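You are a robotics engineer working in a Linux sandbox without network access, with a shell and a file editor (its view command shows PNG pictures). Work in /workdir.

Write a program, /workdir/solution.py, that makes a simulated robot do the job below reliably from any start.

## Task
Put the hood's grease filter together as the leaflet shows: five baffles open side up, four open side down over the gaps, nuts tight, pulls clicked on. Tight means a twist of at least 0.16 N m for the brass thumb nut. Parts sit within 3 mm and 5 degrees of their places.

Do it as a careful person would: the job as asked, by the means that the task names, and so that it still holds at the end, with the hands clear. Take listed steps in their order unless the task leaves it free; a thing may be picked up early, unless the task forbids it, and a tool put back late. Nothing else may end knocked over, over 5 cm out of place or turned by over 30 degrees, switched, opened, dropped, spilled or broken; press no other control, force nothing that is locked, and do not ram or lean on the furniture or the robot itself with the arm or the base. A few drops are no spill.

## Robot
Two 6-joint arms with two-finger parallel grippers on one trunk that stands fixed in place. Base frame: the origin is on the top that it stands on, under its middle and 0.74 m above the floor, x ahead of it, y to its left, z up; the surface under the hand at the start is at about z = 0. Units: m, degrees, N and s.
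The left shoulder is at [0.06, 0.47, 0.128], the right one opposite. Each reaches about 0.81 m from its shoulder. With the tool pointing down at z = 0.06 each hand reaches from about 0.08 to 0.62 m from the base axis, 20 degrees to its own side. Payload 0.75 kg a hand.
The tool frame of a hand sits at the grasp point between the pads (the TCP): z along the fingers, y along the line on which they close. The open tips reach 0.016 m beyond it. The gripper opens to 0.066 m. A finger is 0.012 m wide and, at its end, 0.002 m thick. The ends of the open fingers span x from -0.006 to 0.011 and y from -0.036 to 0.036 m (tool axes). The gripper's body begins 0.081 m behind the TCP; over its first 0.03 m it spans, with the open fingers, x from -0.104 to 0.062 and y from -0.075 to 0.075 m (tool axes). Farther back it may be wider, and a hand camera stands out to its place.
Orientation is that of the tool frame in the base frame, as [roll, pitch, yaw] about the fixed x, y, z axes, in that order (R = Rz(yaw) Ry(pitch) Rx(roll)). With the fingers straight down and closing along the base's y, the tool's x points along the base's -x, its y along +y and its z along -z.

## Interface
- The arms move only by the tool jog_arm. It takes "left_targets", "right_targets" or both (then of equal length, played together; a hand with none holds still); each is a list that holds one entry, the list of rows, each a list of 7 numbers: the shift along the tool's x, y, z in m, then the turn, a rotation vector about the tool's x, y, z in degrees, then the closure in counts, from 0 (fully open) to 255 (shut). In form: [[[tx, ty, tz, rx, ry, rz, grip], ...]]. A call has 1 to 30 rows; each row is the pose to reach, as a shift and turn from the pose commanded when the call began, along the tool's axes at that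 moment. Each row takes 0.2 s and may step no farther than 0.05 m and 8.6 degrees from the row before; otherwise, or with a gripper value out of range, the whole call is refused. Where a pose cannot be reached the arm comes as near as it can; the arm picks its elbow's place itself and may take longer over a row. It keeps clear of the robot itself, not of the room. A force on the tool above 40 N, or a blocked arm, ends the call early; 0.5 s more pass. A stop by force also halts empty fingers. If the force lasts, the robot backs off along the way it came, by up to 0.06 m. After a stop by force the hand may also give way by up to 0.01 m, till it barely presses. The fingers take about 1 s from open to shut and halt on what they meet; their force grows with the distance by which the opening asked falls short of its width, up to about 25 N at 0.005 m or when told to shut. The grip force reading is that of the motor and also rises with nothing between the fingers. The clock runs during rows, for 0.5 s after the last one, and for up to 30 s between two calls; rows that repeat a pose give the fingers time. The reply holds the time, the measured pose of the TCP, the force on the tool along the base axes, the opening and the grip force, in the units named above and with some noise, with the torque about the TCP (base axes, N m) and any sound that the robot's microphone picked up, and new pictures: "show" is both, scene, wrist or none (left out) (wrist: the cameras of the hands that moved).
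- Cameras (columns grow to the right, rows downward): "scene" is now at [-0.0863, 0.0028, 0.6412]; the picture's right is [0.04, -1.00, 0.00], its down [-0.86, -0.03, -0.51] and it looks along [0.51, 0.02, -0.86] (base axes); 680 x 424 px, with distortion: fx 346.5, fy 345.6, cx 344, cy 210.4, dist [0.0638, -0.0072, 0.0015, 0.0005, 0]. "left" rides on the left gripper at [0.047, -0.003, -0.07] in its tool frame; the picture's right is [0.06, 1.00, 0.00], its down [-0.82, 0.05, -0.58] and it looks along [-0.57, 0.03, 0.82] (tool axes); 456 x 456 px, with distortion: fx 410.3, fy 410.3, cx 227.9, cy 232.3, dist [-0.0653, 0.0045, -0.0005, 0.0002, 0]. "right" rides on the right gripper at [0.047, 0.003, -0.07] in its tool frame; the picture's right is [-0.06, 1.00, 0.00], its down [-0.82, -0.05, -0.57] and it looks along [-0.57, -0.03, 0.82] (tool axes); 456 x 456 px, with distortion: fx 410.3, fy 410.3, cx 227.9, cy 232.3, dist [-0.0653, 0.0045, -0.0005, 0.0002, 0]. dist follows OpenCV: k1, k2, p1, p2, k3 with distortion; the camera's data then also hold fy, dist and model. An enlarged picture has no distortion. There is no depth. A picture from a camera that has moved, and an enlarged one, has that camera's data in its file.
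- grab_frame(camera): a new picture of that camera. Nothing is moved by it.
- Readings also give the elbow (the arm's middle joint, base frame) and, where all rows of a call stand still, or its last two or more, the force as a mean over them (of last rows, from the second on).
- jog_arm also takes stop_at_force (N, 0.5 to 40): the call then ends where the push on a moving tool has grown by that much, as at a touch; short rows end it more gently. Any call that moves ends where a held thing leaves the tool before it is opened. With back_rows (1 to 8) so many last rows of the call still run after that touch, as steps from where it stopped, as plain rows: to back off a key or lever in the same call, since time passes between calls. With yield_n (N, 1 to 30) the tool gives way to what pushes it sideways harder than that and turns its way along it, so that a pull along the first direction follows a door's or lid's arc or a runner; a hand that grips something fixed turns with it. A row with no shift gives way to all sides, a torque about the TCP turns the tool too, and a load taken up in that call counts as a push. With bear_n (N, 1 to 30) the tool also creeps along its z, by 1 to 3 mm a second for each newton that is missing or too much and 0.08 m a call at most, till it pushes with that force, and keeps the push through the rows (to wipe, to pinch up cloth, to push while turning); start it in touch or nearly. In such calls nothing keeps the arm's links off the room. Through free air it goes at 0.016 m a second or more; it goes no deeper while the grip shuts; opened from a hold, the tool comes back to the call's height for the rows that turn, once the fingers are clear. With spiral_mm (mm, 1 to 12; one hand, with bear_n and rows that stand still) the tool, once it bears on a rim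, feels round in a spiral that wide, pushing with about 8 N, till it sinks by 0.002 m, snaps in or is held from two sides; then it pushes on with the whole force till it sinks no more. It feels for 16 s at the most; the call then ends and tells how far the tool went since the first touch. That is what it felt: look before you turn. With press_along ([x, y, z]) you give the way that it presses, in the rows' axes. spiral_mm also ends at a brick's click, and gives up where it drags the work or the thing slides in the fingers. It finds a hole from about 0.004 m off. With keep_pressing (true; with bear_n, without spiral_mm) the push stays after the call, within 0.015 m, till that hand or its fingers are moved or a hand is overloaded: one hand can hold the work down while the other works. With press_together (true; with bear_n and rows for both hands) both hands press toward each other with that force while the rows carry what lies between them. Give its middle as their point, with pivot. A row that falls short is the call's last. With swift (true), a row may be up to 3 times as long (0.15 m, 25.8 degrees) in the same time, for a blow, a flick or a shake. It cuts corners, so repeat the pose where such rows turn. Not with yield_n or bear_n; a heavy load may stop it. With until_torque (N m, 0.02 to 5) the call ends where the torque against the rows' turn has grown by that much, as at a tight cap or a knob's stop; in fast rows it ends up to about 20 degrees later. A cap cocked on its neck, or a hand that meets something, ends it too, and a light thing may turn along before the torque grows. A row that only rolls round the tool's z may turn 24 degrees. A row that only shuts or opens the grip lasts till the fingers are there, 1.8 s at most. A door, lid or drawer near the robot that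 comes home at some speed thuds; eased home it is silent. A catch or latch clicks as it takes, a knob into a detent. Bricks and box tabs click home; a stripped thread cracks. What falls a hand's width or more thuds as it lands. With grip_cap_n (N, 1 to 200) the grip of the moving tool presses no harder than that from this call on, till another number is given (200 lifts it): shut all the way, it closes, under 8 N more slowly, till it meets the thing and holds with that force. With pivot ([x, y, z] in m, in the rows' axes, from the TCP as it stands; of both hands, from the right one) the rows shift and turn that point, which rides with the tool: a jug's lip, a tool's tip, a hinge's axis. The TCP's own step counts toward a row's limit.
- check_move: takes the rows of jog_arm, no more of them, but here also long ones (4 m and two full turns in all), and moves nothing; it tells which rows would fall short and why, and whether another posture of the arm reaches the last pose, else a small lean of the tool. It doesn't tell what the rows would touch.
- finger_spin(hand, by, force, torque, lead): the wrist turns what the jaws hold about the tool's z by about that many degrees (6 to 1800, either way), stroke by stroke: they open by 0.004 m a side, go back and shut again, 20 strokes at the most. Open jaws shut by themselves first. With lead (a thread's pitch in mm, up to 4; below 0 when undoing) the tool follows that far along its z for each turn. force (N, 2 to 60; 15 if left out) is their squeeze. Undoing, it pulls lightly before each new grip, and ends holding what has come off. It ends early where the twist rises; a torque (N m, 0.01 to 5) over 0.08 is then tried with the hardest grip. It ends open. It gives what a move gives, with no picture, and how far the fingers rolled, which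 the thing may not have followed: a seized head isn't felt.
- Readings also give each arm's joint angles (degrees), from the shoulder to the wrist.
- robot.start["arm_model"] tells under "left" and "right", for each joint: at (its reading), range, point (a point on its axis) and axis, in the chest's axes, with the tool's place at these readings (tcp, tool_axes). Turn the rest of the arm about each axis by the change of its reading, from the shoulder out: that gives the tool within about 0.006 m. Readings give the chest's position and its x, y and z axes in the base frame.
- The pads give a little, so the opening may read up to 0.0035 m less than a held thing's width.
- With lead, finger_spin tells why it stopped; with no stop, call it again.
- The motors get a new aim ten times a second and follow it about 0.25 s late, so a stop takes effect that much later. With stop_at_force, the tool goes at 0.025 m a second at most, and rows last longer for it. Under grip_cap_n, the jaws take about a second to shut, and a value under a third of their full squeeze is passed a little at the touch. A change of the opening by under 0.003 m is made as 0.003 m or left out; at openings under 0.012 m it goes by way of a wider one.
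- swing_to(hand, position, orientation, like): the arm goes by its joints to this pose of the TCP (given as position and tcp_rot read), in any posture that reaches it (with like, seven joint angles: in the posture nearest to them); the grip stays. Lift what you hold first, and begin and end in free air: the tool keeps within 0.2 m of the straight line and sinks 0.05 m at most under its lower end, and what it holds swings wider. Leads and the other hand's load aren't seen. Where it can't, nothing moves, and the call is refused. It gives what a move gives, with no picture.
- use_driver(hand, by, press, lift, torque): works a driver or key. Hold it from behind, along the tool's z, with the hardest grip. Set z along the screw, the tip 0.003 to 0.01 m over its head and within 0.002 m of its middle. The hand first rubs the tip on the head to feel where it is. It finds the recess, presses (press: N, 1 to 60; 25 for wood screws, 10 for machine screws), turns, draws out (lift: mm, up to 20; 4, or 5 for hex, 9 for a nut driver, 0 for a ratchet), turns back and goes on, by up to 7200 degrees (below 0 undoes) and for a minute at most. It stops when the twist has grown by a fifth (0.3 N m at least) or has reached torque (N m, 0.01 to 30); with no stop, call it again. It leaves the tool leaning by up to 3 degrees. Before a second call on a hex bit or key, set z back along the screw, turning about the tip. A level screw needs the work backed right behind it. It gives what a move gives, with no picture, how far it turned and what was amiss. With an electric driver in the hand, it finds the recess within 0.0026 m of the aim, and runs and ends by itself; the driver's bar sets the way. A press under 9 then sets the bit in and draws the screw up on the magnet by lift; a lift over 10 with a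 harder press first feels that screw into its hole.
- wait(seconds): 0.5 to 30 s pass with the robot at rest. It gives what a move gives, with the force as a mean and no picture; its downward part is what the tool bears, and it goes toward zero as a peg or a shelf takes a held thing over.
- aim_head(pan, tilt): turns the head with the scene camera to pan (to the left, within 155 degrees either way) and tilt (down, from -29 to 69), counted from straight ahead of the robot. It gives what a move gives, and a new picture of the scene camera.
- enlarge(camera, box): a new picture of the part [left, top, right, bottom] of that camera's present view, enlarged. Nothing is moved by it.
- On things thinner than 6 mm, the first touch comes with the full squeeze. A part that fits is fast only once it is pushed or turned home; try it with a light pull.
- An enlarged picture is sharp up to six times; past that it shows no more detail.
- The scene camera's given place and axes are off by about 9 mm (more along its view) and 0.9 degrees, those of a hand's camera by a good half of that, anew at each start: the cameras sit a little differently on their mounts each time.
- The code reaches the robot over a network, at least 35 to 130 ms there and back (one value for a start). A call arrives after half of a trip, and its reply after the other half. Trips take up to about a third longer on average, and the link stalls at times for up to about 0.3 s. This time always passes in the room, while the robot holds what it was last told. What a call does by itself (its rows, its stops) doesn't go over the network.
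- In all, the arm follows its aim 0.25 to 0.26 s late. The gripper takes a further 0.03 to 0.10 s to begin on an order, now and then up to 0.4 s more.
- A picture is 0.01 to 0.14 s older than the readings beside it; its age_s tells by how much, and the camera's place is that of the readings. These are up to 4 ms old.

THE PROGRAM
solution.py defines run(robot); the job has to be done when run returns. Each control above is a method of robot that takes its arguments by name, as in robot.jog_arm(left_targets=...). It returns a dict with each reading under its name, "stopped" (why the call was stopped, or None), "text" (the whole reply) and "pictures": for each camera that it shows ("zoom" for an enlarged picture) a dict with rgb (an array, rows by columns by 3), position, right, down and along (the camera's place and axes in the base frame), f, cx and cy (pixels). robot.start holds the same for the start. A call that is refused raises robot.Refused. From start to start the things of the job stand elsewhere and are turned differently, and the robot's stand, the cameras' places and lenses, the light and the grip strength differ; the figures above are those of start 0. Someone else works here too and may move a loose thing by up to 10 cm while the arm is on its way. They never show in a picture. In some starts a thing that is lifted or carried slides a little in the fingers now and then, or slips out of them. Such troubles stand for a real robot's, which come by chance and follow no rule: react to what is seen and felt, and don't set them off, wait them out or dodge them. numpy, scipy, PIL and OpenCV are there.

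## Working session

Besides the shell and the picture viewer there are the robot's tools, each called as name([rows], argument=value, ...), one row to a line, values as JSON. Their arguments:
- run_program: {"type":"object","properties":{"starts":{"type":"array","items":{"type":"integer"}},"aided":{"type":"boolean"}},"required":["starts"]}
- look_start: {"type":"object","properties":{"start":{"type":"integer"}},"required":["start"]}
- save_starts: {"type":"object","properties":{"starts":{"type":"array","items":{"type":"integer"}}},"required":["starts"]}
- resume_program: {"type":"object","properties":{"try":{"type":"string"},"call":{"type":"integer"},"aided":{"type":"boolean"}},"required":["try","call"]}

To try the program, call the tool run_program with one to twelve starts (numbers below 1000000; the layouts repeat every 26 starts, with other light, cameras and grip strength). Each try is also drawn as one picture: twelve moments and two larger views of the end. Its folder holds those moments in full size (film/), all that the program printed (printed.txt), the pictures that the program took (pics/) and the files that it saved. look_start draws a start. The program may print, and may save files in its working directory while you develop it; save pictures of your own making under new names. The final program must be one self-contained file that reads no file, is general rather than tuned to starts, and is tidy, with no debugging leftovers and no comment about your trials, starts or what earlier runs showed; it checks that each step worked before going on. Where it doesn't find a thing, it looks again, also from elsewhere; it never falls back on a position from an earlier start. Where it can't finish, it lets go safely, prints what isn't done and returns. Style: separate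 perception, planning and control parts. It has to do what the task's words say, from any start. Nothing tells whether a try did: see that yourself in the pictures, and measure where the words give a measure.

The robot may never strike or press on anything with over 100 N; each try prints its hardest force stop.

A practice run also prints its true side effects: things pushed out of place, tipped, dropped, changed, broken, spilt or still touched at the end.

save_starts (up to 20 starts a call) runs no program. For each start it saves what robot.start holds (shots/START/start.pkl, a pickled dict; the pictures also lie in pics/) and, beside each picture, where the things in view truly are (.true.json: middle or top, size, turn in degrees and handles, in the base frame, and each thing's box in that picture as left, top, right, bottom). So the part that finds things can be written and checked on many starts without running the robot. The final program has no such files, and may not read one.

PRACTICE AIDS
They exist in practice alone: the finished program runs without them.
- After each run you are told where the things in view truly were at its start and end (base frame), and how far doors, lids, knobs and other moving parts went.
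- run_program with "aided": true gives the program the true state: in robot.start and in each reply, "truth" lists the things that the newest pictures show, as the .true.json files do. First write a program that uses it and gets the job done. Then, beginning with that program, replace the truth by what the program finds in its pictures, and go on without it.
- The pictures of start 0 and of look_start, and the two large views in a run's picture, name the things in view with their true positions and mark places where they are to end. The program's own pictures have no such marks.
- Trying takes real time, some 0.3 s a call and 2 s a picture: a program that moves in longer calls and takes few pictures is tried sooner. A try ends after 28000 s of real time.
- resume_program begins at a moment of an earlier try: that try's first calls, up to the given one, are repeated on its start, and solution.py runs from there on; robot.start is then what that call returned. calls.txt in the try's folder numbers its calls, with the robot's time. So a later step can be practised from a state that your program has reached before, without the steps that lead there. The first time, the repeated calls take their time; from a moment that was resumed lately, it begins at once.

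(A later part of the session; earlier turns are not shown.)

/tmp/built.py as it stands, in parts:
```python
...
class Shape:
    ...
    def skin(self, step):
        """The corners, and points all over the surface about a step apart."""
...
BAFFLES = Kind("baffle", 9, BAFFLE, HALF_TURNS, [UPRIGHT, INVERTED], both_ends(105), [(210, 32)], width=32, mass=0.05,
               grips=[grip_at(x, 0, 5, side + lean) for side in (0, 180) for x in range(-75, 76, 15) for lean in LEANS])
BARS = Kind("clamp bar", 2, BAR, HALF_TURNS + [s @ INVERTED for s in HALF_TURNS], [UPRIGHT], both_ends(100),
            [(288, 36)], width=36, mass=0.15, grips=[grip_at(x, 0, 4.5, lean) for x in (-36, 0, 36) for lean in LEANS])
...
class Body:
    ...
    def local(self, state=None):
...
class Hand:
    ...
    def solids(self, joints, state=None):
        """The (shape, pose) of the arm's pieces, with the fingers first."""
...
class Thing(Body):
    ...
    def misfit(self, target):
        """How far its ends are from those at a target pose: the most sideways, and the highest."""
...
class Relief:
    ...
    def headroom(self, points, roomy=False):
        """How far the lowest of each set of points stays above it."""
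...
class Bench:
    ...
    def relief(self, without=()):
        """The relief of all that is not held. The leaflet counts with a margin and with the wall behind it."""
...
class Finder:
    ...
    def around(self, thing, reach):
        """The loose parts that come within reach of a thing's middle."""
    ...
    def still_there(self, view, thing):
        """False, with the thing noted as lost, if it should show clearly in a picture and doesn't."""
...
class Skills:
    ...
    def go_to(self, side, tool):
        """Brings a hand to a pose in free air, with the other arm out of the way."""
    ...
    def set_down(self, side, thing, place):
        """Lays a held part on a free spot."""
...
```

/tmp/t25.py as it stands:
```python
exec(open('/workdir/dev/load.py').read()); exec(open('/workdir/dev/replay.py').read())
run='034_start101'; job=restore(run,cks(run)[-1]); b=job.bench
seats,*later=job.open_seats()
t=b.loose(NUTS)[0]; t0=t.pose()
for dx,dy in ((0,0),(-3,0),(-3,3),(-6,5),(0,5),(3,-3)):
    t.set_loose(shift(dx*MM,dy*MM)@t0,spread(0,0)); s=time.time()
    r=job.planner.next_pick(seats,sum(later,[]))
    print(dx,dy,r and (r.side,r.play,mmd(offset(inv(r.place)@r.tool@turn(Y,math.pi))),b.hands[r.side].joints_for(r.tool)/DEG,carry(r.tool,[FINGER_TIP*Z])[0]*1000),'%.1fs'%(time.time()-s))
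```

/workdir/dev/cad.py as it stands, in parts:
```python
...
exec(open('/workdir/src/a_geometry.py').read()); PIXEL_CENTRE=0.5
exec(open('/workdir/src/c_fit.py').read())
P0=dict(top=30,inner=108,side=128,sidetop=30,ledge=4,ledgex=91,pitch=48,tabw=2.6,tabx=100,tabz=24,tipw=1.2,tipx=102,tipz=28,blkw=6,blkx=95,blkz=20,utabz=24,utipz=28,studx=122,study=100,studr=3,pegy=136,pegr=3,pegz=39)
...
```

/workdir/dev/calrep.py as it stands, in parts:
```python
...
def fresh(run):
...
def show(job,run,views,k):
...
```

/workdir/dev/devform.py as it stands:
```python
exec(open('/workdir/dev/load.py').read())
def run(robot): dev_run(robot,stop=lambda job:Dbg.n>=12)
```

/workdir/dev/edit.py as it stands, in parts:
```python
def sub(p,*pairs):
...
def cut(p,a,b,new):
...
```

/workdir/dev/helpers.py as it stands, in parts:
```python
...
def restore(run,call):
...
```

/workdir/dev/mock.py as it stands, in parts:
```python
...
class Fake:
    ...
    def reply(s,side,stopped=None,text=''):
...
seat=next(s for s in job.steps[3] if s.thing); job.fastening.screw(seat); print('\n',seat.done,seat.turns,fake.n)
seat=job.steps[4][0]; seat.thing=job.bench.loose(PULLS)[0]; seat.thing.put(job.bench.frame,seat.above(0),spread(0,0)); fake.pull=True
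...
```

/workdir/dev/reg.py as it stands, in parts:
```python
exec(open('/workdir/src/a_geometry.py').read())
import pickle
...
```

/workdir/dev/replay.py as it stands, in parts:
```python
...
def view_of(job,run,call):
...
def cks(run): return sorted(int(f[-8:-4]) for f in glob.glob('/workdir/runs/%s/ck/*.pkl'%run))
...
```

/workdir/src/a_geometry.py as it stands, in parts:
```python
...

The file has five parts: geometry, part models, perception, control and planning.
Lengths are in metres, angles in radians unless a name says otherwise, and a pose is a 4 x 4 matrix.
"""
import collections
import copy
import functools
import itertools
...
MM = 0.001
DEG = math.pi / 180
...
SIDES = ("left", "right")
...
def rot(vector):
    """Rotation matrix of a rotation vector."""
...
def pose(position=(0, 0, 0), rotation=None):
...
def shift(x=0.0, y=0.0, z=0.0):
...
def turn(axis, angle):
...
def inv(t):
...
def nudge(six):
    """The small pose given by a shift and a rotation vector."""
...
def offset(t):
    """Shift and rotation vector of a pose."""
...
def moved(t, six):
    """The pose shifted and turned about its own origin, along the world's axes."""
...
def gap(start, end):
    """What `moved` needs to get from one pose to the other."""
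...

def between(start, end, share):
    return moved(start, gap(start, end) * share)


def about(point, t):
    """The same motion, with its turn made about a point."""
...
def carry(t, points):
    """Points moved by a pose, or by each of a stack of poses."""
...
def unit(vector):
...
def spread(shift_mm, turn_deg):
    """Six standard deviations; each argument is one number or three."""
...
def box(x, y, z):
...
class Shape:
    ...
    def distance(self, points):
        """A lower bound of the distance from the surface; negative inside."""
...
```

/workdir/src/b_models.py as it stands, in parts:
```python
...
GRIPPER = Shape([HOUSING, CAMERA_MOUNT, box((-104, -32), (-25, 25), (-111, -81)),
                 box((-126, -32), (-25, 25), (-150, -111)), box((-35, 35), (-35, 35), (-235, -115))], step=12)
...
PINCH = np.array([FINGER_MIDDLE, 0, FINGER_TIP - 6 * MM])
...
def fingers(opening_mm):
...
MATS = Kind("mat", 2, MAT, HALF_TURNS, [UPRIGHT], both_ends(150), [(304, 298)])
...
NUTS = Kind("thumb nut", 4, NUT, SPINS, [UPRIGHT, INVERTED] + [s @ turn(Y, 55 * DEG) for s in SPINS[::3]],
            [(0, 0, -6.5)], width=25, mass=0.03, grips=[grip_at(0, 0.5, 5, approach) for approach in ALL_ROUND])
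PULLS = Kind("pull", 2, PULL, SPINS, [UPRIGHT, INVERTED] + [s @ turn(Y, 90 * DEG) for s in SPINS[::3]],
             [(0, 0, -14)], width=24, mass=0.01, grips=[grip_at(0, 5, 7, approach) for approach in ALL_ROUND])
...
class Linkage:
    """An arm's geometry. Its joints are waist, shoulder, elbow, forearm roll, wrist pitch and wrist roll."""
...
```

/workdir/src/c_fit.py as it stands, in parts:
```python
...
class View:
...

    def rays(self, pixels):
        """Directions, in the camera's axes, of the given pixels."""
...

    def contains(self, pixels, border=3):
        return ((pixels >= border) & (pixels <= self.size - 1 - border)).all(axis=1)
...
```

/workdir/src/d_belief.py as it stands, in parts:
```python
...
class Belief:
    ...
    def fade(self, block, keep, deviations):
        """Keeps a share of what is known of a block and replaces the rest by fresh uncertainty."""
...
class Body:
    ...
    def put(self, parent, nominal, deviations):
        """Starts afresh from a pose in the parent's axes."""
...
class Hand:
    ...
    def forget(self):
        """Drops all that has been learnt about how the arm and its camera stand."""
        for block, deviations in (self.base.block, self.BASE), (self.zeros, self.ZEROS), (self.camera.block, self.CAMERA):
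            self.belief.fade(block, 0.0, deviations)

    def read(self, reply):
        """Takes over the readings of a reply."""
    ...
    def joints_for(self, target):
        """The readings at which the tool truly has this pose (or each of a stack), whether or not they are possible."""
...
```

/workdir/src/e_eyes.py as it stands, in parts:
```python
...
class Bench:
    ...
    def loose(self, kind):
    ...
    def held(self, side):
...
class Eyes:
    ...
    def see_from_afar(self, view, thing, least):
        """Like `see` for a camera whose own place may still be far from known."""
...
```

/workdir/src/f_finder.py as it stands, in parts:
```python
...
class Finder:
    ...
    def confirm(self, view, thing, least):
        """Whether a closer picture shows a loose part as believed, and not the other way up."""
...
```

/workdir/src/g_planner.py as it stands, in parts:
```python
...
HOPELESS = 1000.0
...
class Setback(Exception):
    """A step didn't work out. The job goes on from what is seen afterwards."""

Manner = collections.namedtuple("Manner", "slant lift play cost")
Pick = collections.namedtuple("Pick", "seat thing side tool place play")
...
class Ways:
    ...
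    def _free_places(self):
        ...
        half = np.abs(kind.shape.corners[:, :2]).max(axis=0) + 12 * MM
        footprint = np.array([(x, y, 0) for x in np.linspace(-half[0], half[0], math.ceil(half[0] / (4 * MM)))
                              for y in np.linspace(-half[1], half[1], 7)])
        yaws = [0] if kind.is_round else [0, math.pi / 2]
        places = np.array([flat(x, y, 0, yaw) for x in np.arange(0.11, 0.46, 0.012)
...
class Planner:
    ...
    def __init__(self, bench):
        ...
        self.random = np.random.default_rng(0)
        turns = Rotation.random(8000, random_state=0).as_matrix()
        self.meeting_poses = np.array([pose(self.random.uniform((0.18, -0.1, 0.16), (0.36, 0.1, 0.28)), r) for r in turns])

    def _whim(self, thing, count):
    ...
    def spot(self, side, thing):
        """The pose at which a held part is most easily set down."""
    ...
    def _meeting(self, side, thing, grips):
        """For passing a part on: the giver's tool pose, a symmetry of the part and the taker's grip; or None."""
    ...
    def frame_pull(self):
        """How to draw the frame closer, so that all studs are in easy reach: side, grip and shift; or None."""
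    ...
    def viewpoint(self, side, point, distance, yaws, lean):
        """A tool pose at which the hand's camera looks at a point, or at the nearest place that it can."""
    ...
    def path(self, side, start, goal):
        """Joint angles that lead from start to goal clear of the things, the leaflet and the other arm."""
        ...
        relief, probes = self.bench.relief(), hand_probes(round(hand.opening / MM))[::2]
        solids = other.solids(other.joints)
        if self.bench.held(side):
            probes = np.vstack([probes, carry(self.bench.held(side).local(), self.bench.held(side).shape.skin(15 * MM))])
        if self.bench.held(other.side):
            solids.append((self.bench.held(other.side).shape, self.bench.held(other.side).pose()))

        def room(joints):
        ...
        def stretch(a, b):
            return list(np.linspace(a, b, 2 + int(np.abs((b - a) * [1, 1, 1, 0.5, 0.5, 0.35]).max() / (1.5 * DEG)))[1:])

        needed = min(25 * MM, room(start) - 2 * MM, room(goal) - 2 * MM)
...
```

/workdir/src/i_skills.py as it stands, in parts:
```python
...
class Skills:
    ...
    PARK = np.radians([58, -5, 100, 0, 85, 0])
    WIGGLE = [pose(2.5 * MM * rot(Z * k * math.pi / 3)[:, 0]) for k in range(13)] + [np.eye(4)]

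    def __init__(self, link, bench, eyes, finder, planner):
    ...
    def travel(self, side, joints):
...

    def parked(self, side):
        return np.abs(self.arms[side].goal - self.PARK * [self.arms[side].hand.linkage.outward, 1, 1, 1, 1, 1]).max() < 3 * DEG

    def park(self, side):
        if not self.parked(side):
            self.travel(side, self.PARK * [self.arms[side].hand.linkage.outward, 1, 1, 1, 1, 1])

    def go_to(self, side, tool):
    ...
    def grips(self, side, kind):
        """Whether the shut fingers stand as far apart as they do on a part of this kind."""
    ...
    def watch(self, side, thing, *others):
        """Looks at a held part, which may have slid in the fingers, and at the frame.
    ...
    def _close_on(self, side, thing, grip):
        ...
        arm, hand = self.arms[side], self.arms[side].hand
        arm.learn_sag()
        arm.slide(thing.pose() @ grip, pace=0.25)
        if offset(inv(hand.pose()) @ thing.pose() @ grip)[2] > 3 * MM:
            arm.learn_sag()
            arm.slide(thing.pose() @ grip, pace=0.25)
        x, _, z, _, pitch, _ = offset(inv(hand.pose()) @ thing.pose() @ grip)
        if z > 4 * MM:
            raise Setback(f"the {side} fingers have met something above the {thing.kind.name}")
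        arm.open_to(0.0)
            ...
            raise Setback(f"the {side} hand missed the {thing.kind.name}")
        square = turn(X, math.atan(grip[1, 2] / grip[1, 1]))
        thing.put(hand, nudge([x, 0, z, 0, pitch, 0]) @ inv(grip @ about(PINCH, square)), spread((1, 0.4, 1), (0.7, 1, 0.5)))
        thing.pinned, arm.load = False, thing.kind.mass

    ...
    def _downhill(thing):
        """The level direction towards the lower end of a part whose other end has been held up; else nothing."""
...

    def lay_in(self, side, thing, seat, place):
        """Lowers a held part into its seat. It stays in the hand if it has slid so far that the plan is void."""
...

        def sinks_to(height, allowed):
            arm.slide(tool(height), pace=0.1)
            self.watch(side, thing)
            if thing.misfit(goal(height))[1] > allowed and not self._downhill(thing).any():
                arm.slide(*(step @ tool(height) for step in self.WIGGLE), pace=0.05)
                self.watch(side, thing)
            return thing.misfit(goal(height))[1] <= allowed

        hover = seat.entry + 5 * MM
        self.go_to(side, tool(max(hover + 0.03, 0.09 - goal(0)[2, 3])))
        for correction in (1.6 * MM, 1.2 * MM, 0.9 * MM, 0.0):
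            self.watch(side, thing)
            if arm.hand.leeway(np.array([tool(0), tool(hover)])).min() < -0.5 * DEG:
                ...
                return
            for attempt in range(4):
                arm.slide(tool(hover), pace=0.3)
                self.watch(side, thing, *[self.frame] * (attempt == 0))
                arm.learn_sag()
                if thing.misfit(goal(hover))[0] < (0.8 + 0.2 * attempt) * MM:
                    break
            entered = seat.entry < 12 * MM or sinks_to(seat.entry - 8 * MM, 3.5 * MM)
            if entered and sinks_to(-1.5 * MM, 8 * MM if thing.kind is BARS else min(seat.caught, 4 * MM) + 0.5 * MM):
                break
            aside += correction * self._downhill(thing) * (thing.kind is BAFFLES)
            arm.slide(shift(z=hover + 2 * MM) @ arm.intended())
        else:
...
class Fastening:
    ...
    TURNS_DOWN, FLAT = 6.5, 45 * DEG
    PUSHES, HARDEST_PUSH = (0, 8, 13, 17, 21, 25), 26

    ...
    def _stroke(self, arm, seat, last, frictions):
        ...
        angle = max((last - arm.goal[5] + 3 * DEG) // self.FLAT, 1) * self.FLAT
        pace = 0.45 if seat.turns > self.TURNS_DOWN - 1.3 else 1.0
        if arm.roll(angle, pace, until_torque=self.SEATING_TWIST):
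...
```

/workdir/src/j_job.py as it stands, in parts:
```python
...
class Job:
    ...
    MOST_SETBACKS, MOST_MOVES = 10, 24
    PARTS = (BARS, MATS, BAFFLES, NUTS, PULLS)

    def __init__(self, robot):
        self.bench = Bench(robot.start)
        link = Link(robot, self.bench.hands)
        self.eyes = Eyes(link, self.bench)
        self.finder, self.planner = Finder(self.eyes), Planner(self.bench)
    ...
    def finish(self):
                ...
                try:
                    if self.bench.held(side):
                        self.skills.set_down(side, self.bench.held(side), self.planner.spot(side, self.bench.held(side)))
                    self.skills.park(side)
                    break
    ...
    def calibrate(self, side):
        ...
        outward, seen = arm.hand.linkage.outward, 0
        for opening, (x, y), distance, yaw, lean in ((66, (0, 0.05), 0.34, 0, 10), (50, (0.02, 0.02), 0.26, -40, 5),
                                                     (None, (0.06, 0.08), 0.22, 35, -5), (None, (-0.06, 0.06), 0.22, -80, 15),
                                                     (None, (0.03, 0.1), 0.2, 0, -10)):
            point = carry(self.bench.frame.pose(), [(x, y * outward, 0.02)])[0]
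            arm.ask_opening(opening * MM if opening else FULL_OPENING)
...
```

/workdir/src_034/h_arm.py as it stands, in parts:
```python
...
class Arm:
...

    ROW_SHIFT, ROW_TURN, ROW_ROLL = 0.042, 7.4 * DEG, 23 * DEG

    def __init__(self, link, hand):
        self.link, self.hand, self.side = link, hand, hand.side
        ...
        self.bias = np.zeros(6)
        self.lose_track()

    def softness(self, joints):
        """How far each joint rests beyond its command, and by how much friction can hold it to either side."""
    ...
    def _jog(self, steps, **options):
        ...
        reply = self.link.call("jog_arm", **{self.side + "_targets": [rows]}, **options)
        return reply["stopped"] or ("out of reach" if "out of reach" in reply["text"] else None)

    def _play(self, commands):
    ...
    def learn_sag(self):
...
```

```bash
cd /workdir/dev; cat > /tmp/e7.py <<'EOF'
from edit import *
sub('a_geometry.py',('import copy\n','import contextlib\nimport copy\n'))
sub('g_planner.py',('''Manner = collections''','''class Shortfall(Setback):
    """The robot didn't let an arm go all the way."""


Manner = collections'''))
sub('h_arm.py',
('''        return reply["stopped"] or ("out of reach" if "out of reach" in reply["text"] else None)
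''','''        return reply["stopped"] or (self.OUT_OF_REACH if self.OUT_OF_REACH in reply["text"] else None)
'''),
('''    ROW_SHIFT, ROW_TURN, ROW_ROLL = 0.042, 7.4 * DEG, 23 * DEG
''','''    ROW_SHIFT, ROW_TURN, ROW_ROLL = 0.042, 7.4 * DEG, 23 * DEG
    OUT_OF_REACH = "out of reach"
'''),
('''                self.lose_track()
                raise Setback(f"the {self.side} arm stopped: {stopped}")
            self.aim''','''                self.lose_track()
                raise (Shortfall if stopped == self.OUT_OF_REACH else Setback)(f"the {self.side} arm stopped: {stopped}")
            self.aim'''))
sub('i_skills.py',
('''        arm.learn_sag()
        arm.slide(thing.pose() @ grip, pace=0.25)
        if offset(inv(hand.pose()) @ thing.pose() @ grip)[2] > 3 * MM:
            arm.learn_sag()
            arm.slide(thing.pose() @ grip, pace=0.25)
        x, _, z, _, pitch, _ = offset(inv(hand.pose()) @ thing.pose() @ grip)
        if z > 4 * MM:
''','''        with contextlib.suppress(Shortfall):
            for _ in range(2):
                arm.learn_sag()
                arm.slide(thing.pose() @ grip, pace=0.25)
                if offset(inv(hand.pose()) @ thing.pose() @ grip)[2] < 3 * MM:
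                    break
        x, y, z, _, pitch, _ = offset(inv(hand.pose()) @ thing.pose() @ grip)
        if z > 4 * MM or math.hypot(x, y) > 7 * MM:
'''),
('''    WIGGLE = [pose(2.5 * MM * rot(Z * k * math.pi / 3)[:, 0]) for k in range(13)] + [np.eye(4)]
''',''),
('''    def lay_in(self, side, thing, seat, place):''','''    def _new_aim(self, side, thing, attempt):
        """By how much to shift the aim for a part that was held up.

        A baffle goes towards the end that got in. A round part is tried to both sides along the camera's line of sight.
        """
        if thing.kind.is_round:
            sight = (self.arms[side].hand.camera.pose() - thing.pose())[:3, 3]
            return (1.4, -2.8, 1.4, 0)[attempt] * MM * unit(sight * [1, 1, 0])
        return (1.6, 1.2, 0.9, 0)[attempt] * MM * self._downhill(thing) * (thing.kind is BAFFLES)

    def _wiggle(self, side, tool, radii):
        """Circles about a pose, once with each radius."""
        steps = [radius * rot(Z * k * math.pi / 3)[:, 0] for radius in radii for k in range(7)]
        self.arms[side].slide(*(pose(step) @ tool for step in steps), tool, pace=0.05)

    def lay_in(self, side, thing, seat, place):'''),
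('''                arm.slide(*(step @ tool(height) for step in self.WIGGLE), pace=0.05)
''','''                self._wiggle(side, tool(height), (2.5 * MM, (4 if thing.kind.is_round else 2.5) * MM))
'''),
('''        hover = seat.entry + 5 * MM
''','''        hover, dip = seat.entry + 5 * MM, (6 if thing.kind.is_round else 8) * MM
        allowed = 8 * MM if thing.kind is BARS else min(seat.caught, 4 * MM) + 0.5 * MM
'''),
('''        for correction in (1.6 * MM, 1.2 * MM, 0.9 * MM, 0.0):
''','''        for attempt in range(4):
'''),
('''            for attempt in range(4):
                arm.slide(tool(hover), pace=0.3)
                self.watch(side, thing, *[self.frame] * (attempt == 0))
                arm.learn_sag()
                if thing.misfit(goal(hover))[0] < (0.8 + 0.2 * attempt) * MM:
                    break
            entered = seat.entry < 12 * MM or sinks_to(seat.entry - 8 * MM, 3.5 * MM)
            if entered and sinks_to(-1.5 * MM, 8 * MM if thing.kind is BARS else min(seat.caught, 4 * MM) + 0.5 * MM):
                break
            aside += correction * self._downhill(thing) * (thing.kind is BAFFLES)
''','''            for look in range(4):
                arm.slide(tool(hover), pace=0.3)
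                self.watch(side, thing, *[self.frame] * (look == 0))
                arm.learn_sag()
                if thing.misfit(goal(hover))[0] < (0.8 + 0.2 * look) * MM:
                    break
            if sinks_to(seat.entry - dip, 3.5 * MM) and sinks_to(-1.5 * MM, allowed):
                break
            aside += self._new_aim(side, thing, attempt)
'''),
('''        def sinks_to(height, allowed):
            arm.slide(tool(height), pace=0.1)
            self.watch(side, thing)
            if thing.misfit(goal(height))[1] > allowed and''','''        def sinks_to(height, margin):
            arm.slide(tool(height), pace=0.1)
            self.watch(side, thing)
            if thing.misfit(goal(height))[1] > margin and'''),
('''            return thing.misfit(goal(height))[1] <= allowed
''','''            return thing.misfit(goal(height))[1] <= margin
'''),
('PUSHES, HARDEST_PUSH = (0, 8, 13, 17, 21, 25), 26','PUSHES, HARDEST_PUSH = (0, 12, 20, 26, 31, 36, 41, 46, 51), 29'))
EOF
PYTHONPATH=. python3 /tmp/e7.py; python3 build.py /tmp/built.py; cat mock.py | head -40; grep -n "" /tmp/built.py | awk 'length($0)>126' | cut -c1-170
```

```text
2435 lines; 25 over 120
"""a crude stand-in for the robot: logic test of the fastening"""
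exec(open('/workdir/dev/load.py').read()); exec(open('/workdir/dev/replay.py').read())
class Fake:
    class Refused(Exception): pass
    def __init__(s,job):
        s.job=job; s.r=dict(job.eyes.link.reply); s.aim={k:a.aim for k,a in job.skills.arms.items()}; s.nut=0.0; s.g=0; s.n=0; s.tw=0; s.pull=False
    def reply(s,side,stopped=None,text=''):
        a=s.job.skills.arms[side]; L=a.hand.linkage; q=L.solve(s.aim[side]); ld=a.load; a.load=0; q=q+a.softness(q)[0]; a.load=ld; T=L.tool(q); s.n+=1
        z=a.hand.links(q)[2][2,3]; f=0
        if s.pull and z<0.074:
            f=(0.074-z)*1000; text='heard: snap' if f>17 else ''; print('  push %.1f'%f)
        s.r.update({side+'_position':T[:3,3].tolist(),side+'_tcp_rot':Rotation.from_matrix(T[:3,:3]).as_euler('xyz',degrees=True).tolist(),side+'_gripper_width':max(0.066*(1-s.g/255),0.0232*(not s.pull)),side+'_ft_torque':(-T[:3,2]*s.tw).tolist(),side+'_force':[0,0,f],'stopped':stopped,'text':text})
        return dict(s.r)
    def swing_to(s,hand,position,orientation,like):
        s.aim[hand]=pose(position,Rotation.from_euler('xyz',orientation,degrees=True).as_matrix()); return s.reply(hand)
    def jog_arm(s,until_torque=None,**k):
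        (key,rows),=k.items(); side=key.split('_')[0]; a0=s.aim[side]; prev=np.zeros(7); s.tw=0.03
        for r in rows[0]:
            r=np.array(r); assert norm(r[:3]-prev[:3])<0.05
            if s.g==255 and not s.pull:
                s.nut+=r[5]-prev[5]; s.tw=0.03+max(0,s.nut-6.03*360)*0.015
            s.g=r[6]; s.aim[side]=a0@nudge(np.r_[r[:3],r[3:6]*DEG]); prev=r
            if until_torque and s.tw>until_torque: s.nut=6.03*360+5; return s.reply(side,'torque')
        return s.reply(side)
job=restore('033_start54',[c for c in cks('033_start54') if c<440][-1]); print([len(s) for s in job.open_seats()])
fake=job.eyes.link.robot=Fake(job); Fastening._look=lambda s,a:None; Skills.inspect=lambda *a:(0,0)
r0=Arm.roll
def roll(s,a,*b,**k):
    r=r0(s,a,*b,**k); print('roll %.0f -> %.0f tw %.2f z %.0f'%(a/DEG,s.goal[5]/DEG,s.twist(),s.hand.pose()[2,3]*1000),r,end='; '); return r
Arm.roll=roll
seat=next(s for s in job.steps[3] if s.thing); job.fastening.screw(seat); print('\n',seat.done,seat.turns,fake.n)
seat=job.steps[4][0]; seat.thing=job.bench.loose(PULLS)[0]; seat.thing.put(job.bench.frame,seat.above(0),spread(0,0)); fake.pull=True
job.fastening.press(seat); print(seat.done,fake.n)
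440:        axes = [(self.shoulder, upper[:3, 1], 0), (elbow, upper[:3, 1], 1), (wrist, fore[:3, 2], 2), (wrist, pitch_axis, 2)]
601:            cells = [np.r_[-count:count + 1] * self.CELL / gain for gain in gains[-2:] for count in [3 * gain // self.CELL]]
845:        return poses[np.argmax(self.joints_for(poses)[:, 2] > np.where(angles < ease, Linkage.WELL_BENT, Linkage.STRAIGHTEST))]
1457:            onward = [self.RELAY + min((picks[side].cost + best[side]).min() for side in SIDES) for _, picks in self.spots]
1474:        self.meeting_poses = np.array([pose(self.random.uniform((0.18, -0.1, 0.16), (0.36, 0.1, 0.28)), r) for r in turns])
1523:            meeting = self._meeting(side, thing, [kind.grips[k] for k in np.argsort(taking)[:12] if taking[k] < HOPELESS])
1546:                if min(fingers(round(kind.width / MM)).distance(points).min(), GRIPPER.distance(points).min() - 0.01) < 2.5 * MM:
1566:        tools = frame_pose @ np.array([shift(x, y, 0.06) @ turn(Y, math.pi) for x in (-0.121, 0.121) for y in (-0.1, 0.1)])
1596:            runs = [[roll for _, roll in run] for ok, run in itertools.groupby(zip(free, rolls), lambda pair: pair[0]) if ok]
1611:        tools = np.array([pose(at + share * (home - at), tool) for share in np.linspace(0, 1, 30) for at, tool in zip(ideal, tools)])
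1627:            return min(relief.headroom(points, roomy=True), *(shape.distance(carry(inv(at), points)).min() for shape, at in solids))
1634:            via = (start + goal) / 2 + self.random.normal(size=6) * min(attempt, 100) * 0.008 * np.array([0.6, 0.5, 0.7, 1, 1, 2])
1817:        return np.abs(self.arms[side].goal - self.PARK * [self.arms[side].hand.linkage.outward, 1, 1, 1, 1, 1]).max() < 3 * DEG
1905:        thing.put(hand, nudge([x, 0, z, 0, pitch, 0]) @ inv(grip @ about(PINCH, square)), spread((1, 0.4, 1), (0.7, 1, 0.5)))
1933:        if not all(self.finder.still_there(view, other) for other in self.finder.around(thing, 0.07) if other is not thing):
2310:                                                     (None, (0.06, 0.08), 0.22, 35, -5), (None, (-0.06, 0.06), 0.22, -80, 15),
```

```bash
cd /workdir/dev; cat > /tmp/e8.py <<'EOF'
from edit import *
sub('a_geometry.py',('''The file has five parts: geometry, part models, perception, control and planning.
''','''Perception fits models of the parts to the pictures, and keeps one belief about the things and the robot's own errors.
Planning chooses the part, the hand, the grip and the path. Control carries out each step and checks its result.
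The job goes through the leaflet's steps, and plans anew after every move and every setback.

'''))
sub('b_models.py',('''        axes = [(self.shoulder, upper[:3, 1], 0), (elbow, upper[:3, 1], 1), (wrist, fore[:3, 2], 2), (wrist, pitch_axis, 2)]
''','''        axes = [(self.shoulder, upper[:3, 1], 0), (elbow, upper[:3, 1], 1),
                (wrist, fore[:3, 2], 2), (wrist, pitch_axis, 2)]
'''))
sub('c_fit.py',('''            cells = [np.r_[-count:count + 1] * self.CELL / gain for gain in gains[-2:] for count in [3 * gain // self.CELL]]
''','''            cells = [step * np.arange(-(3 // step), 3 // step + 1) for step in self.CELL / gains[-2:]]
'''))
sub('d_belief.py',('''        return poses[np.argmax(self.joints_for(poses)[:, 2] > np.where(angles < ease, Linkage.WELL_BENT, Linkage.STRAIGHTEST))]
''','''        least_bend = np.where(angles < ease, Linkage.WELL_BENT, Linkage.STRAIGHTEST)
        return poses[np.argmax(self.joints_for(poses)[:, 2] > least_bend)]
'''),
('''        for block, deviations in (self.base.block, self.BASE), (self.zeros, self.ZEROS), (self.camera.block, self.CAMERA):
            self.belief.fade(block, 0.0, deviations)
''','''        self.belief.fade(self.base.block, 0.0, self.BASE)
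        self.belief.fade(self.zeros, 0.0, self.ZEROS)
        self.belief.fade(self.camera.block, 0.0, self.CAMERA)
'''))
sub('g_planner.py',
('''            onward = [self.RELAY + min((picks[side].cost + best[side]).min() for side in SIDES) for _, picks in self.spots]
''','''            onward = [self.RELAY + min((picks[side].cost + best[side]).min() for side in SIDES)
                      for _, picks in self.spots]
'''),
('''        turns = Rotation.random(8000, random_state=0).as_matrix()
        self.meeting_poses = np.array([pose(self.random.uniform((0.18, -0.1, 0.16), (0.36, 0.1, 0.28)), r) for r in turns])
''','''        self.meeting_poses = np.array([pose(self.random.uniform((0.18, -0.1, 0.16), (0.36, 0.1, 0.28)), rotation)
                                       for rotation in Rotation.random(8000, random_state=0).as_matrix()])
'''),
('''            meeting = self._meeting(side, thing, [kind.grips[k] for k in np.argsort(taking)[:12] if taking[k] < HOPELESS])
''','''            grips = [kind.grips[k] for k in np.argsort(taking)[:12] if taking[k] < HOPELESS]
            meeting = self._meeting(side, thing, grips)
'''),
('''                if min(fingers(round(kind.width / MM)).distance(points).min(), GRIPPER.distance(points).min() - 0.01) < 2.5 * MM:
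''','''                finger_room = fingers(round(kind.width / MM)).distance(points).min()
                if finger_room < 2.5 * MM or GRIPPER.distance(points).min() < 12.5 * MM:
'''),
('''        tools = frame_pose @ np.array([shift(x, y, 0.06) @ turn(Y, math.pi) for x in (-0.121, 0.121) for y in (-0.1, 0.1)])
''','''        tools = frame_pose @ np.array([pose(stud, rot(Y * math.pi)) for stud in box((-121, 121), (-100, 100), (60,)) * MM])
'''.replace("np.array([pose(stud, rot(Y * math.pi)) for stud in box((-121, 121), (-100, 100), (60,)) * MM])","np.array([pose(stud, rot(Y * math.pi)) for stud in above_studs])").replace("        tools =","        above_studs = box((-121, 121), (-100, 100), (60,)) * MM\n        tools =")),
('''            runs = [[roll for _, roll in run] for ok, run in itertools.groupby(zip(free, rolls), lambda pair: pair[0]) if ok]
            if runs:
                run = max(runs, key=len)
                options.append((-tools[0, 2, 2] + 1e-4 * len(run) + 0.01 * min(joints[2], 1.0), side, (run[0], run[-1])))
''','''            if free.any():
                index = np.flatnonzero(free)
                run = rolls[max(np.split(index, np.flatnonzero(np.diff(index) > 1) + 1), key=len)]
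                merit = -tools[0, 2, 2] + 1e-4 * len(run) + 0.01 * min(joints[2], 1.0)
                options.append((merit, side, (run[0], run[-1])))
'''),
('''        tools = np.array([pose(at + share * (home - at), tool) for share in np.linspace(0, 1, 30) for at, tool in zip(ideal, tools)])
''','''        tools = np.array([pose(at + share * (home - at), tool)
                          for share in np.linspace(0, 1, 30) for at, tool in zip(ideal, tools)])
'''),
('''            return min(relief.headroom(points, roomy=True), *(shape.distance(carry(inv(at), points)).min() for shape, at in solids))
''','''            from_solids = (shape.distance(carry(inv(at), points)).min() for shape, at in solids)
            return min(relief.headroom(points, roomy=True), *from_solids)
'''),
('''            return list(np.linspace(a, b, 2 + int(np.abs((b - a) * [1, 1, 1, 0.5, 0.5, 0.35]).max() / (1.5 * DEG)))[1:])
''','''            count = 2 + int(np.abs((b - a) * [1, 1, 1, 0.5, 0.5, 0.35]).max() / (1.5 * DEG))
            return list(np.linspace(a, b, count)[1:])
'''),
('''            via = (start + goal) / 2 + self.random.normal(size=6) * min(attempt, 100) * 0.008 * np.array([0.6, 0.5, 0.7, 1, 1, 2])
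''','''            scatter = min(attempt, 100) * 0.008 * np.array([0.6, 0.5, 0.7, 1, 1, 2])
            via = (start + goal) / 2 + self.random.normal(size=6) * scatter
'''))
sub('i_skills.py',
('''    def parked(self, side):
        return np.abs(self.arms[side].goal - self.PARK * [self.arms[side].hand.linkage.outward, 1, 1, 1, 1, 1]).max() < 3 * DEG

    def park(self, side):
        if not self.parked(side):
            self.travel(side, self.PARK * [self.arms[side].hand.linkage.outward, 1, 1, 1, 1, 1])
''','''    def _parking(self, side):
        return self.PARK * [self.arms[side].hand.linkage.outward, 1, 1, 1, 1, 1]

    def parked(self, side):
        return np.abs(self.arms[side].goal - self._parking(side)).max() < 3 * DEG

    def park(self, *sides):
        for side in sides:
            if not self.parked(side):
                self.travel(side, self._parking(side))
'''),
('''        square = turn(X, math.atan(grip[1, 2] / grip[1, 1]))
        thing.put(hand, nudge([x, 0, z, 0, pitch, 0]) @ inv(grip @ about(PINCH, square)), spread((1, 0.4, 1), (0.7, 1, 0.5)))
''','''        square = grip @ about(PINCH, turn(X, math.atan(grip[1, 2] / grip[1, 1])))
        thing.put(hand, nudge([x, 0, z, 0, pitch, 0]) @ inv(square), spread((1, 0.4, 1), (0.7, 1, 0.5)))
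'''),
('''        if not all(self.finder.still_there(view, other) for other in self.finder.around(thing, 0.07) if other is not thing):
''','''        neighbours = [other for other in self.finder.around(thing, 0.07) if other is not thing]
        if not all(self.finder.still_there(view, other) for other in neighbours):
'''))
s=open('/workdir/src/j_job.py').read()
import re
s,n=re.subn(r'( +)for side in SIDES:\n +self.skills.park\(side\)\n(?! +break)',r'\1self.skills.park(*SIDES)\n',s); print(n)
open('/workdir/src/j_job.py','w').write(s)
sub('j_job.py',
('''        for opening, (x, y), distance, yaw, lean in ((66, (0, 0.05), 0.34, 0, 10), (50, (0.02, 0.02), 0.26, -40, 5),
                                                     (None, (0.06, 0.08), 0.22, 35, -5), (None, (-0.06, 0.06), 0.22, -80, 15),
                                                     (None, (0.03, 0.1), 0.2, 0, -10)):
''','''        for opening, (x, y), distance, yaw, lean in self.CALIBRATION_VIEWS:
'''),
('''    PARTS = (BARS, MATS, BAFFLES, NUTS, PULLS)
''','''    PARTS = (BARS, MATS, BAFFLES, NUTS, PULLS)
    # The opening at which the fingers are looked at too (mm), the point of the frame, the distance, yaw and lean.
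    CALIBRATION_VIEWS = ((66, (0, 0.05), 0.34, 0, 10), (50, (0.02, 0.02), 0.26, -40, 5),
                         (None, (0.06, 0.08), 0.22, 35, -5), (None, (-0.06, 0.06), 0.22, -80, 15),
                         (None, (0.03, 0.1), 0.2, 0, -10))
'''))
EOF
PYTHONPATH=. python3 /tmp/e8.py; python3 build.py /tmp/built.py; awk 'length($0)>120 {print FILENAME":"FNR": "$0}' /workdir/src/*.py | sed 's/.workdir.src.//'
```

```text
5
2452 lines; 7 over 120
e_eyes.py:136:         others = [other for other in self.bench.found() if thing not in (other, other.parent) and other.kind is not MATS]
f_finder.py:225:             height, turns = (4, (3, 2.5, 2)) if uneven or tilted else (0.4 if thing.kind.mass else 0.05, (0.05, 0.05, 2))
g_planner.py:259:         footprint = np.array([(x, y, 0) for x in np.linspace(-0.136, 0.136, 70) for y in np.linspace(-0.144, 0.144, 70)])
g_planner.py:309:             probes = np.vstack([probes, carry(self.bench.held(side).local(), self.bench.held(side).shape.skin(15 * MM))])
h_arm.py:75:                 raise (Shortfall if stopped == self.OUT_OF_REACH else Setback)(f"the {self.side} arm stopped: {stopped}")
j_job.py:59:                         self.skills.set_down(side, self.bench.held(side), self.planner.spot(side, self.bench.held(side)))
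j_job.py:177:                     self.skills.go_to(side, self.planner.viewpoint(side, point, 0.34, np.arange(8) * 45 * DEG, 15 * DEG))
```

```bash
cd /workdir/dev; cat > /tmp/e9.py <<'EOF'
from edit import *
sub('e_eyes.py',('''        others = [other for other in self.bench.found() if thing not in (other, other.parent) and other.kind is not MATS]
        found = [(other.shape, other.pose(state), -0.12 * MM) for other in others]
''','''        found = [(other.shape, other.pose(state), -0.12 * MM) for other in self.bench.found()
                 if thing not in (other, other.parent) and other.kind is not MATS]
'''))
sub('f_finder.py',('''        else:
            height, turns = (4, (3, 2.5, 2)) if uneven or tilted else (0.4 if thing.kind.mass else 0.05, (0.05, 0.05, 2))
''','''        elif uneven or tilted:
            height, turns = 4, (3, 2.5, 2)
        else:
            height, turns = 0.4 if thing.kind.mass else 0.05, (0.05, 0.05, 2)
'''))
sub('g_planner.py',('''        footprint = np.array([(x, y, 0) for x in np.linspace(-0.136, 0.136, 70) for y in np.linspace(-0.144, 0.144, 70)])
''','''        footprint = box(np.linspace(-0.136, 0.136, 70), np.linspace(-0.144, 0.144, 70), (0,))
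'''),
('''        footprint = np.array([(x, y, 0) for x in np.linspace(-half[0], half[0], math.ceil(half[0] / (4 * MM)))
                              for y in np.linspace(-half[1], half[1], 7)])
''','''        footprint = half_box = box(np.linspace(-1, 1, math.ceil(half[0] / (4 * MM))), np.linspace(-1, 1, 7), (0,)) * [*half, 0]
'''.replace('half_box = ','')),
('''        solids = other.solids(other.joints)
        if self.bench.held(side):
            probes = np.vstack([probes, carry(self.bench.held(side).local(), self.bench.held(side).shape.skin(15 * MM))])
        if self.bench.held(other.side):
            solids.append((self.bench.held(other.side).shape, self.bench.held(other.side).pose()))
''','''        solids = other.solids(other.joints)
        if held := self.bench.held(side):
            probes = np.vstack([probes, carry(held.local(), held.shape.skin(15 * MM))])
        if held := self.bench.held(other.side):
            solids.append((held.shape, held.pose()))
'''))
sub('h_arm.py',('''                raise (Shortfall if stopped == self.OUT_OF_REACH else Setback)(f"the {self.side} arm stopped: {stopped}")
''','''                trouble = Shortfall if stopped == self.OUT_OF_REACH else Setback
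                raise trouble(f"the {self.side} arm stopped: {stopped}")
'''))
sub('j_job.py',('''                    if self.bench.held(side):
                        self.skills.set_down(side, self.bench.held(side), self.planner.spot(side, self.bench.held(side)))
''','''                    if thing := self.bench.held(side):
                        self.skills.set_down(side, thing, self.planner.spot(side, thing))
'''),
('''                    self.skills.go_to(side, self.planner.viewpoint(side, point, 0.34, np.arange(8) * 45 * DEG, 15 * DEG))
''','''                    yaws = np.arange(8) * 45 * DEG
                    self.skills.go_to(side, self.planner.viewpoint(side, point, 0.34, yaws, 15 * DEG))
'''))
EOF
PYTHONPATH=. python3 /tmp/e9.py; python3 build.py /tmp/built.py; python3 /tmp/t25.py | cut -c1-100 | head -2; python3 mock.py 2>&1 | cut -c1-1500; cat > /tmp/t32.py <<'EOF'
exec(open('/workdir/dev/calrep.py').read())
run='034_start88'; job,views=fresh(run); f=job.bench.frame
for k in range(10):
    v=show(job,run,views,k); print(job.eyes.see_from_afar(v,f,0.63),end=' ')
job.bench.hands['left'].forget()
job=restore('034_start82',cks('034_start82')[1]); print(job.planner.frame_pull())
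job=restore('034_start101',cks('034_start101')[3]); t=job.bench.loose(BAFFLES)[0]; print(job.finder.confirm(view_of(job,'034_start101',64),t,0.6))
EOF
python3 /tmp/t32.py; python3 - <<'EOF'
import ast,builtins,re
src=open('/tmp/built.py').read(); tree=ast.parse(src)
names=[n.id for n in ast.walk(tree) if isinstance(n,ast.Name) and isinstance(n.ctx,ast.Load)]+[n.attr for n in ast.walk(tree) if isinstance(n,ast.Attribute) and isinstance(n.ctx,ast.Load)]
defs=[n.name for n in ast.walk(tree) if isinstance(n,(ast.FunctionDef,ast.ClassDef))]+[n.id for n in ast.walk(tree) if isinstance(n,ast.Name) and isinstance(n.ctx,ast.Store)]+[n.attr for n in ast.walk(tree) if isinstance(n,ast.Attribute) and isinstance(n.ctx,ast.Store)]
print('unused',sorted({d for d in defs if d not in names and not d.startswith('__')}))
known=set(defs)|set(dir(builtins))|{a.arg for n in ast.walk(tree) if isinstance(n,ast.arguments) for a in n.args+n.kwonlyargs+[x for x in (n.vararg,n.kwarg) if x]}|{(a.asname or a.name) for n in ast.walk(tree) if isinstance(n,(ast.Import,ast.ImportFrom)) for a in n.names}|{n.name for n in ast.walk(tree) if isinstance(n,ast.ExceptHandler)}
print('undefined',{n.id for n in ast.walk(tree) if isinstance(n,ast.Name) and n.id not in known})
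EOF
```

```text
2455 lines; 0 over 120
0 0 ('right', np.float64(0.008), array([ 8.6, -1.5, 10.9,  6.9, 22.5, -1.4]), array([ 10.22,   3.85,
-3 0 ('right', np.float64(0.008), array([ -2.3,   3.6,  16.4, -13.8, -22.4,  -2.7]), array([ -3.11, 
[4, 2]
roll 315 -> 147 tw 0.03 z 75 False; roll -315 -> -168 tw 0.03 z 85 False; roll 315 -> 147 tw 0.03 z 75 False; roll -315 -> -168 tw 0.03 z 84 False; roll 315 -> 147 tw 0.03 z 74 False; roll -315 -> -168 tw 0.03 z 84 False; roll 315 -> 147 tw 0.03 z 73 False; roll -315 -> -168 tw 0.03 z 83 False; roll 315 -> 147 tw 0.03 z 72 False; roll -315 -> -168 tw 0.03 z 82 False; roll 315 -> 147 tw 0.03 z 72 False; roll -315 -> -168 tw 0.03 z 82 False; roll 315 -> 126 tw 0.23 z 72 True; roll -270 -> -144 tw 0.03 z 95 False; roll 8 -> -136 tw 0.23 z 69 False; roll 3 -> -133 tw 0.27 z 69 False; roll 3 -> -130 tw 0.32 z 69 False; roll -3 -> -133 tw 0.27 z 69 False; 
 True 6.098025575858415 81
  push 1.8
  push 1.8
  push 8.8
  push 9.9
  push 15.7
  push 20.0
True 93
unused ['_', 'between', 'rays']
undefined set()Traceback (most recent call last):
  File "/tmp/t32.py", line 2, in <module>
    run='034_start88'; job,views=fresh(run); f=job.bench.frame
                                 ~~~~~^^^^^
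  File "<string>", line 12, in fresh
  File "/workdir/src/e_eyes.py", line 170, in learn
    thing.nominal, self.belief.covariance = fit.supposed
                                            ^^^^^^^^^^^^
AttributeError: 'tuple' object has no attribute 'supposed'
```

```bash
cd /workdir/dev; cat > /tmp/e10.py <<'EOF'
from edit import *
sub('a_geometry.py',('''def between(start, end, share):
    return moved(start, gap(start, end) * share)


''',''))
cut('c_fit.py','    def rays(self','    def contains(','')
sub('i_skills.py',('pace = 0.45 if seat.turns > self.TURNS_DOWN - 1.3 else 1.0','pace = 0.45 if seat.turns + angle / (2 * math.pi) > self.TURNS_DOWN - 1.1 else 1.0'))
EOF
PYTHONPATH=. python3 /tmp/e10.py; sed -i 's/fit=job.finder._best(v,f,\(.*\),8);/fit,_=job.finder._best(v,f,\1,8);/' calrep.py; python3 /tmp/t32.py; python3 build.py /tmp/built.py; cd ..; cp dev/devform.py solution.py; rm -rf src_035; cp -r src src_035; df -h /workdir | tail -1; du -sh runs
```

```text
True True True True True True True True True True None
False
2445 lines; 0 over 120
/dev/vda        252G  5.8G   76G   8% /
4.3G	runs
```

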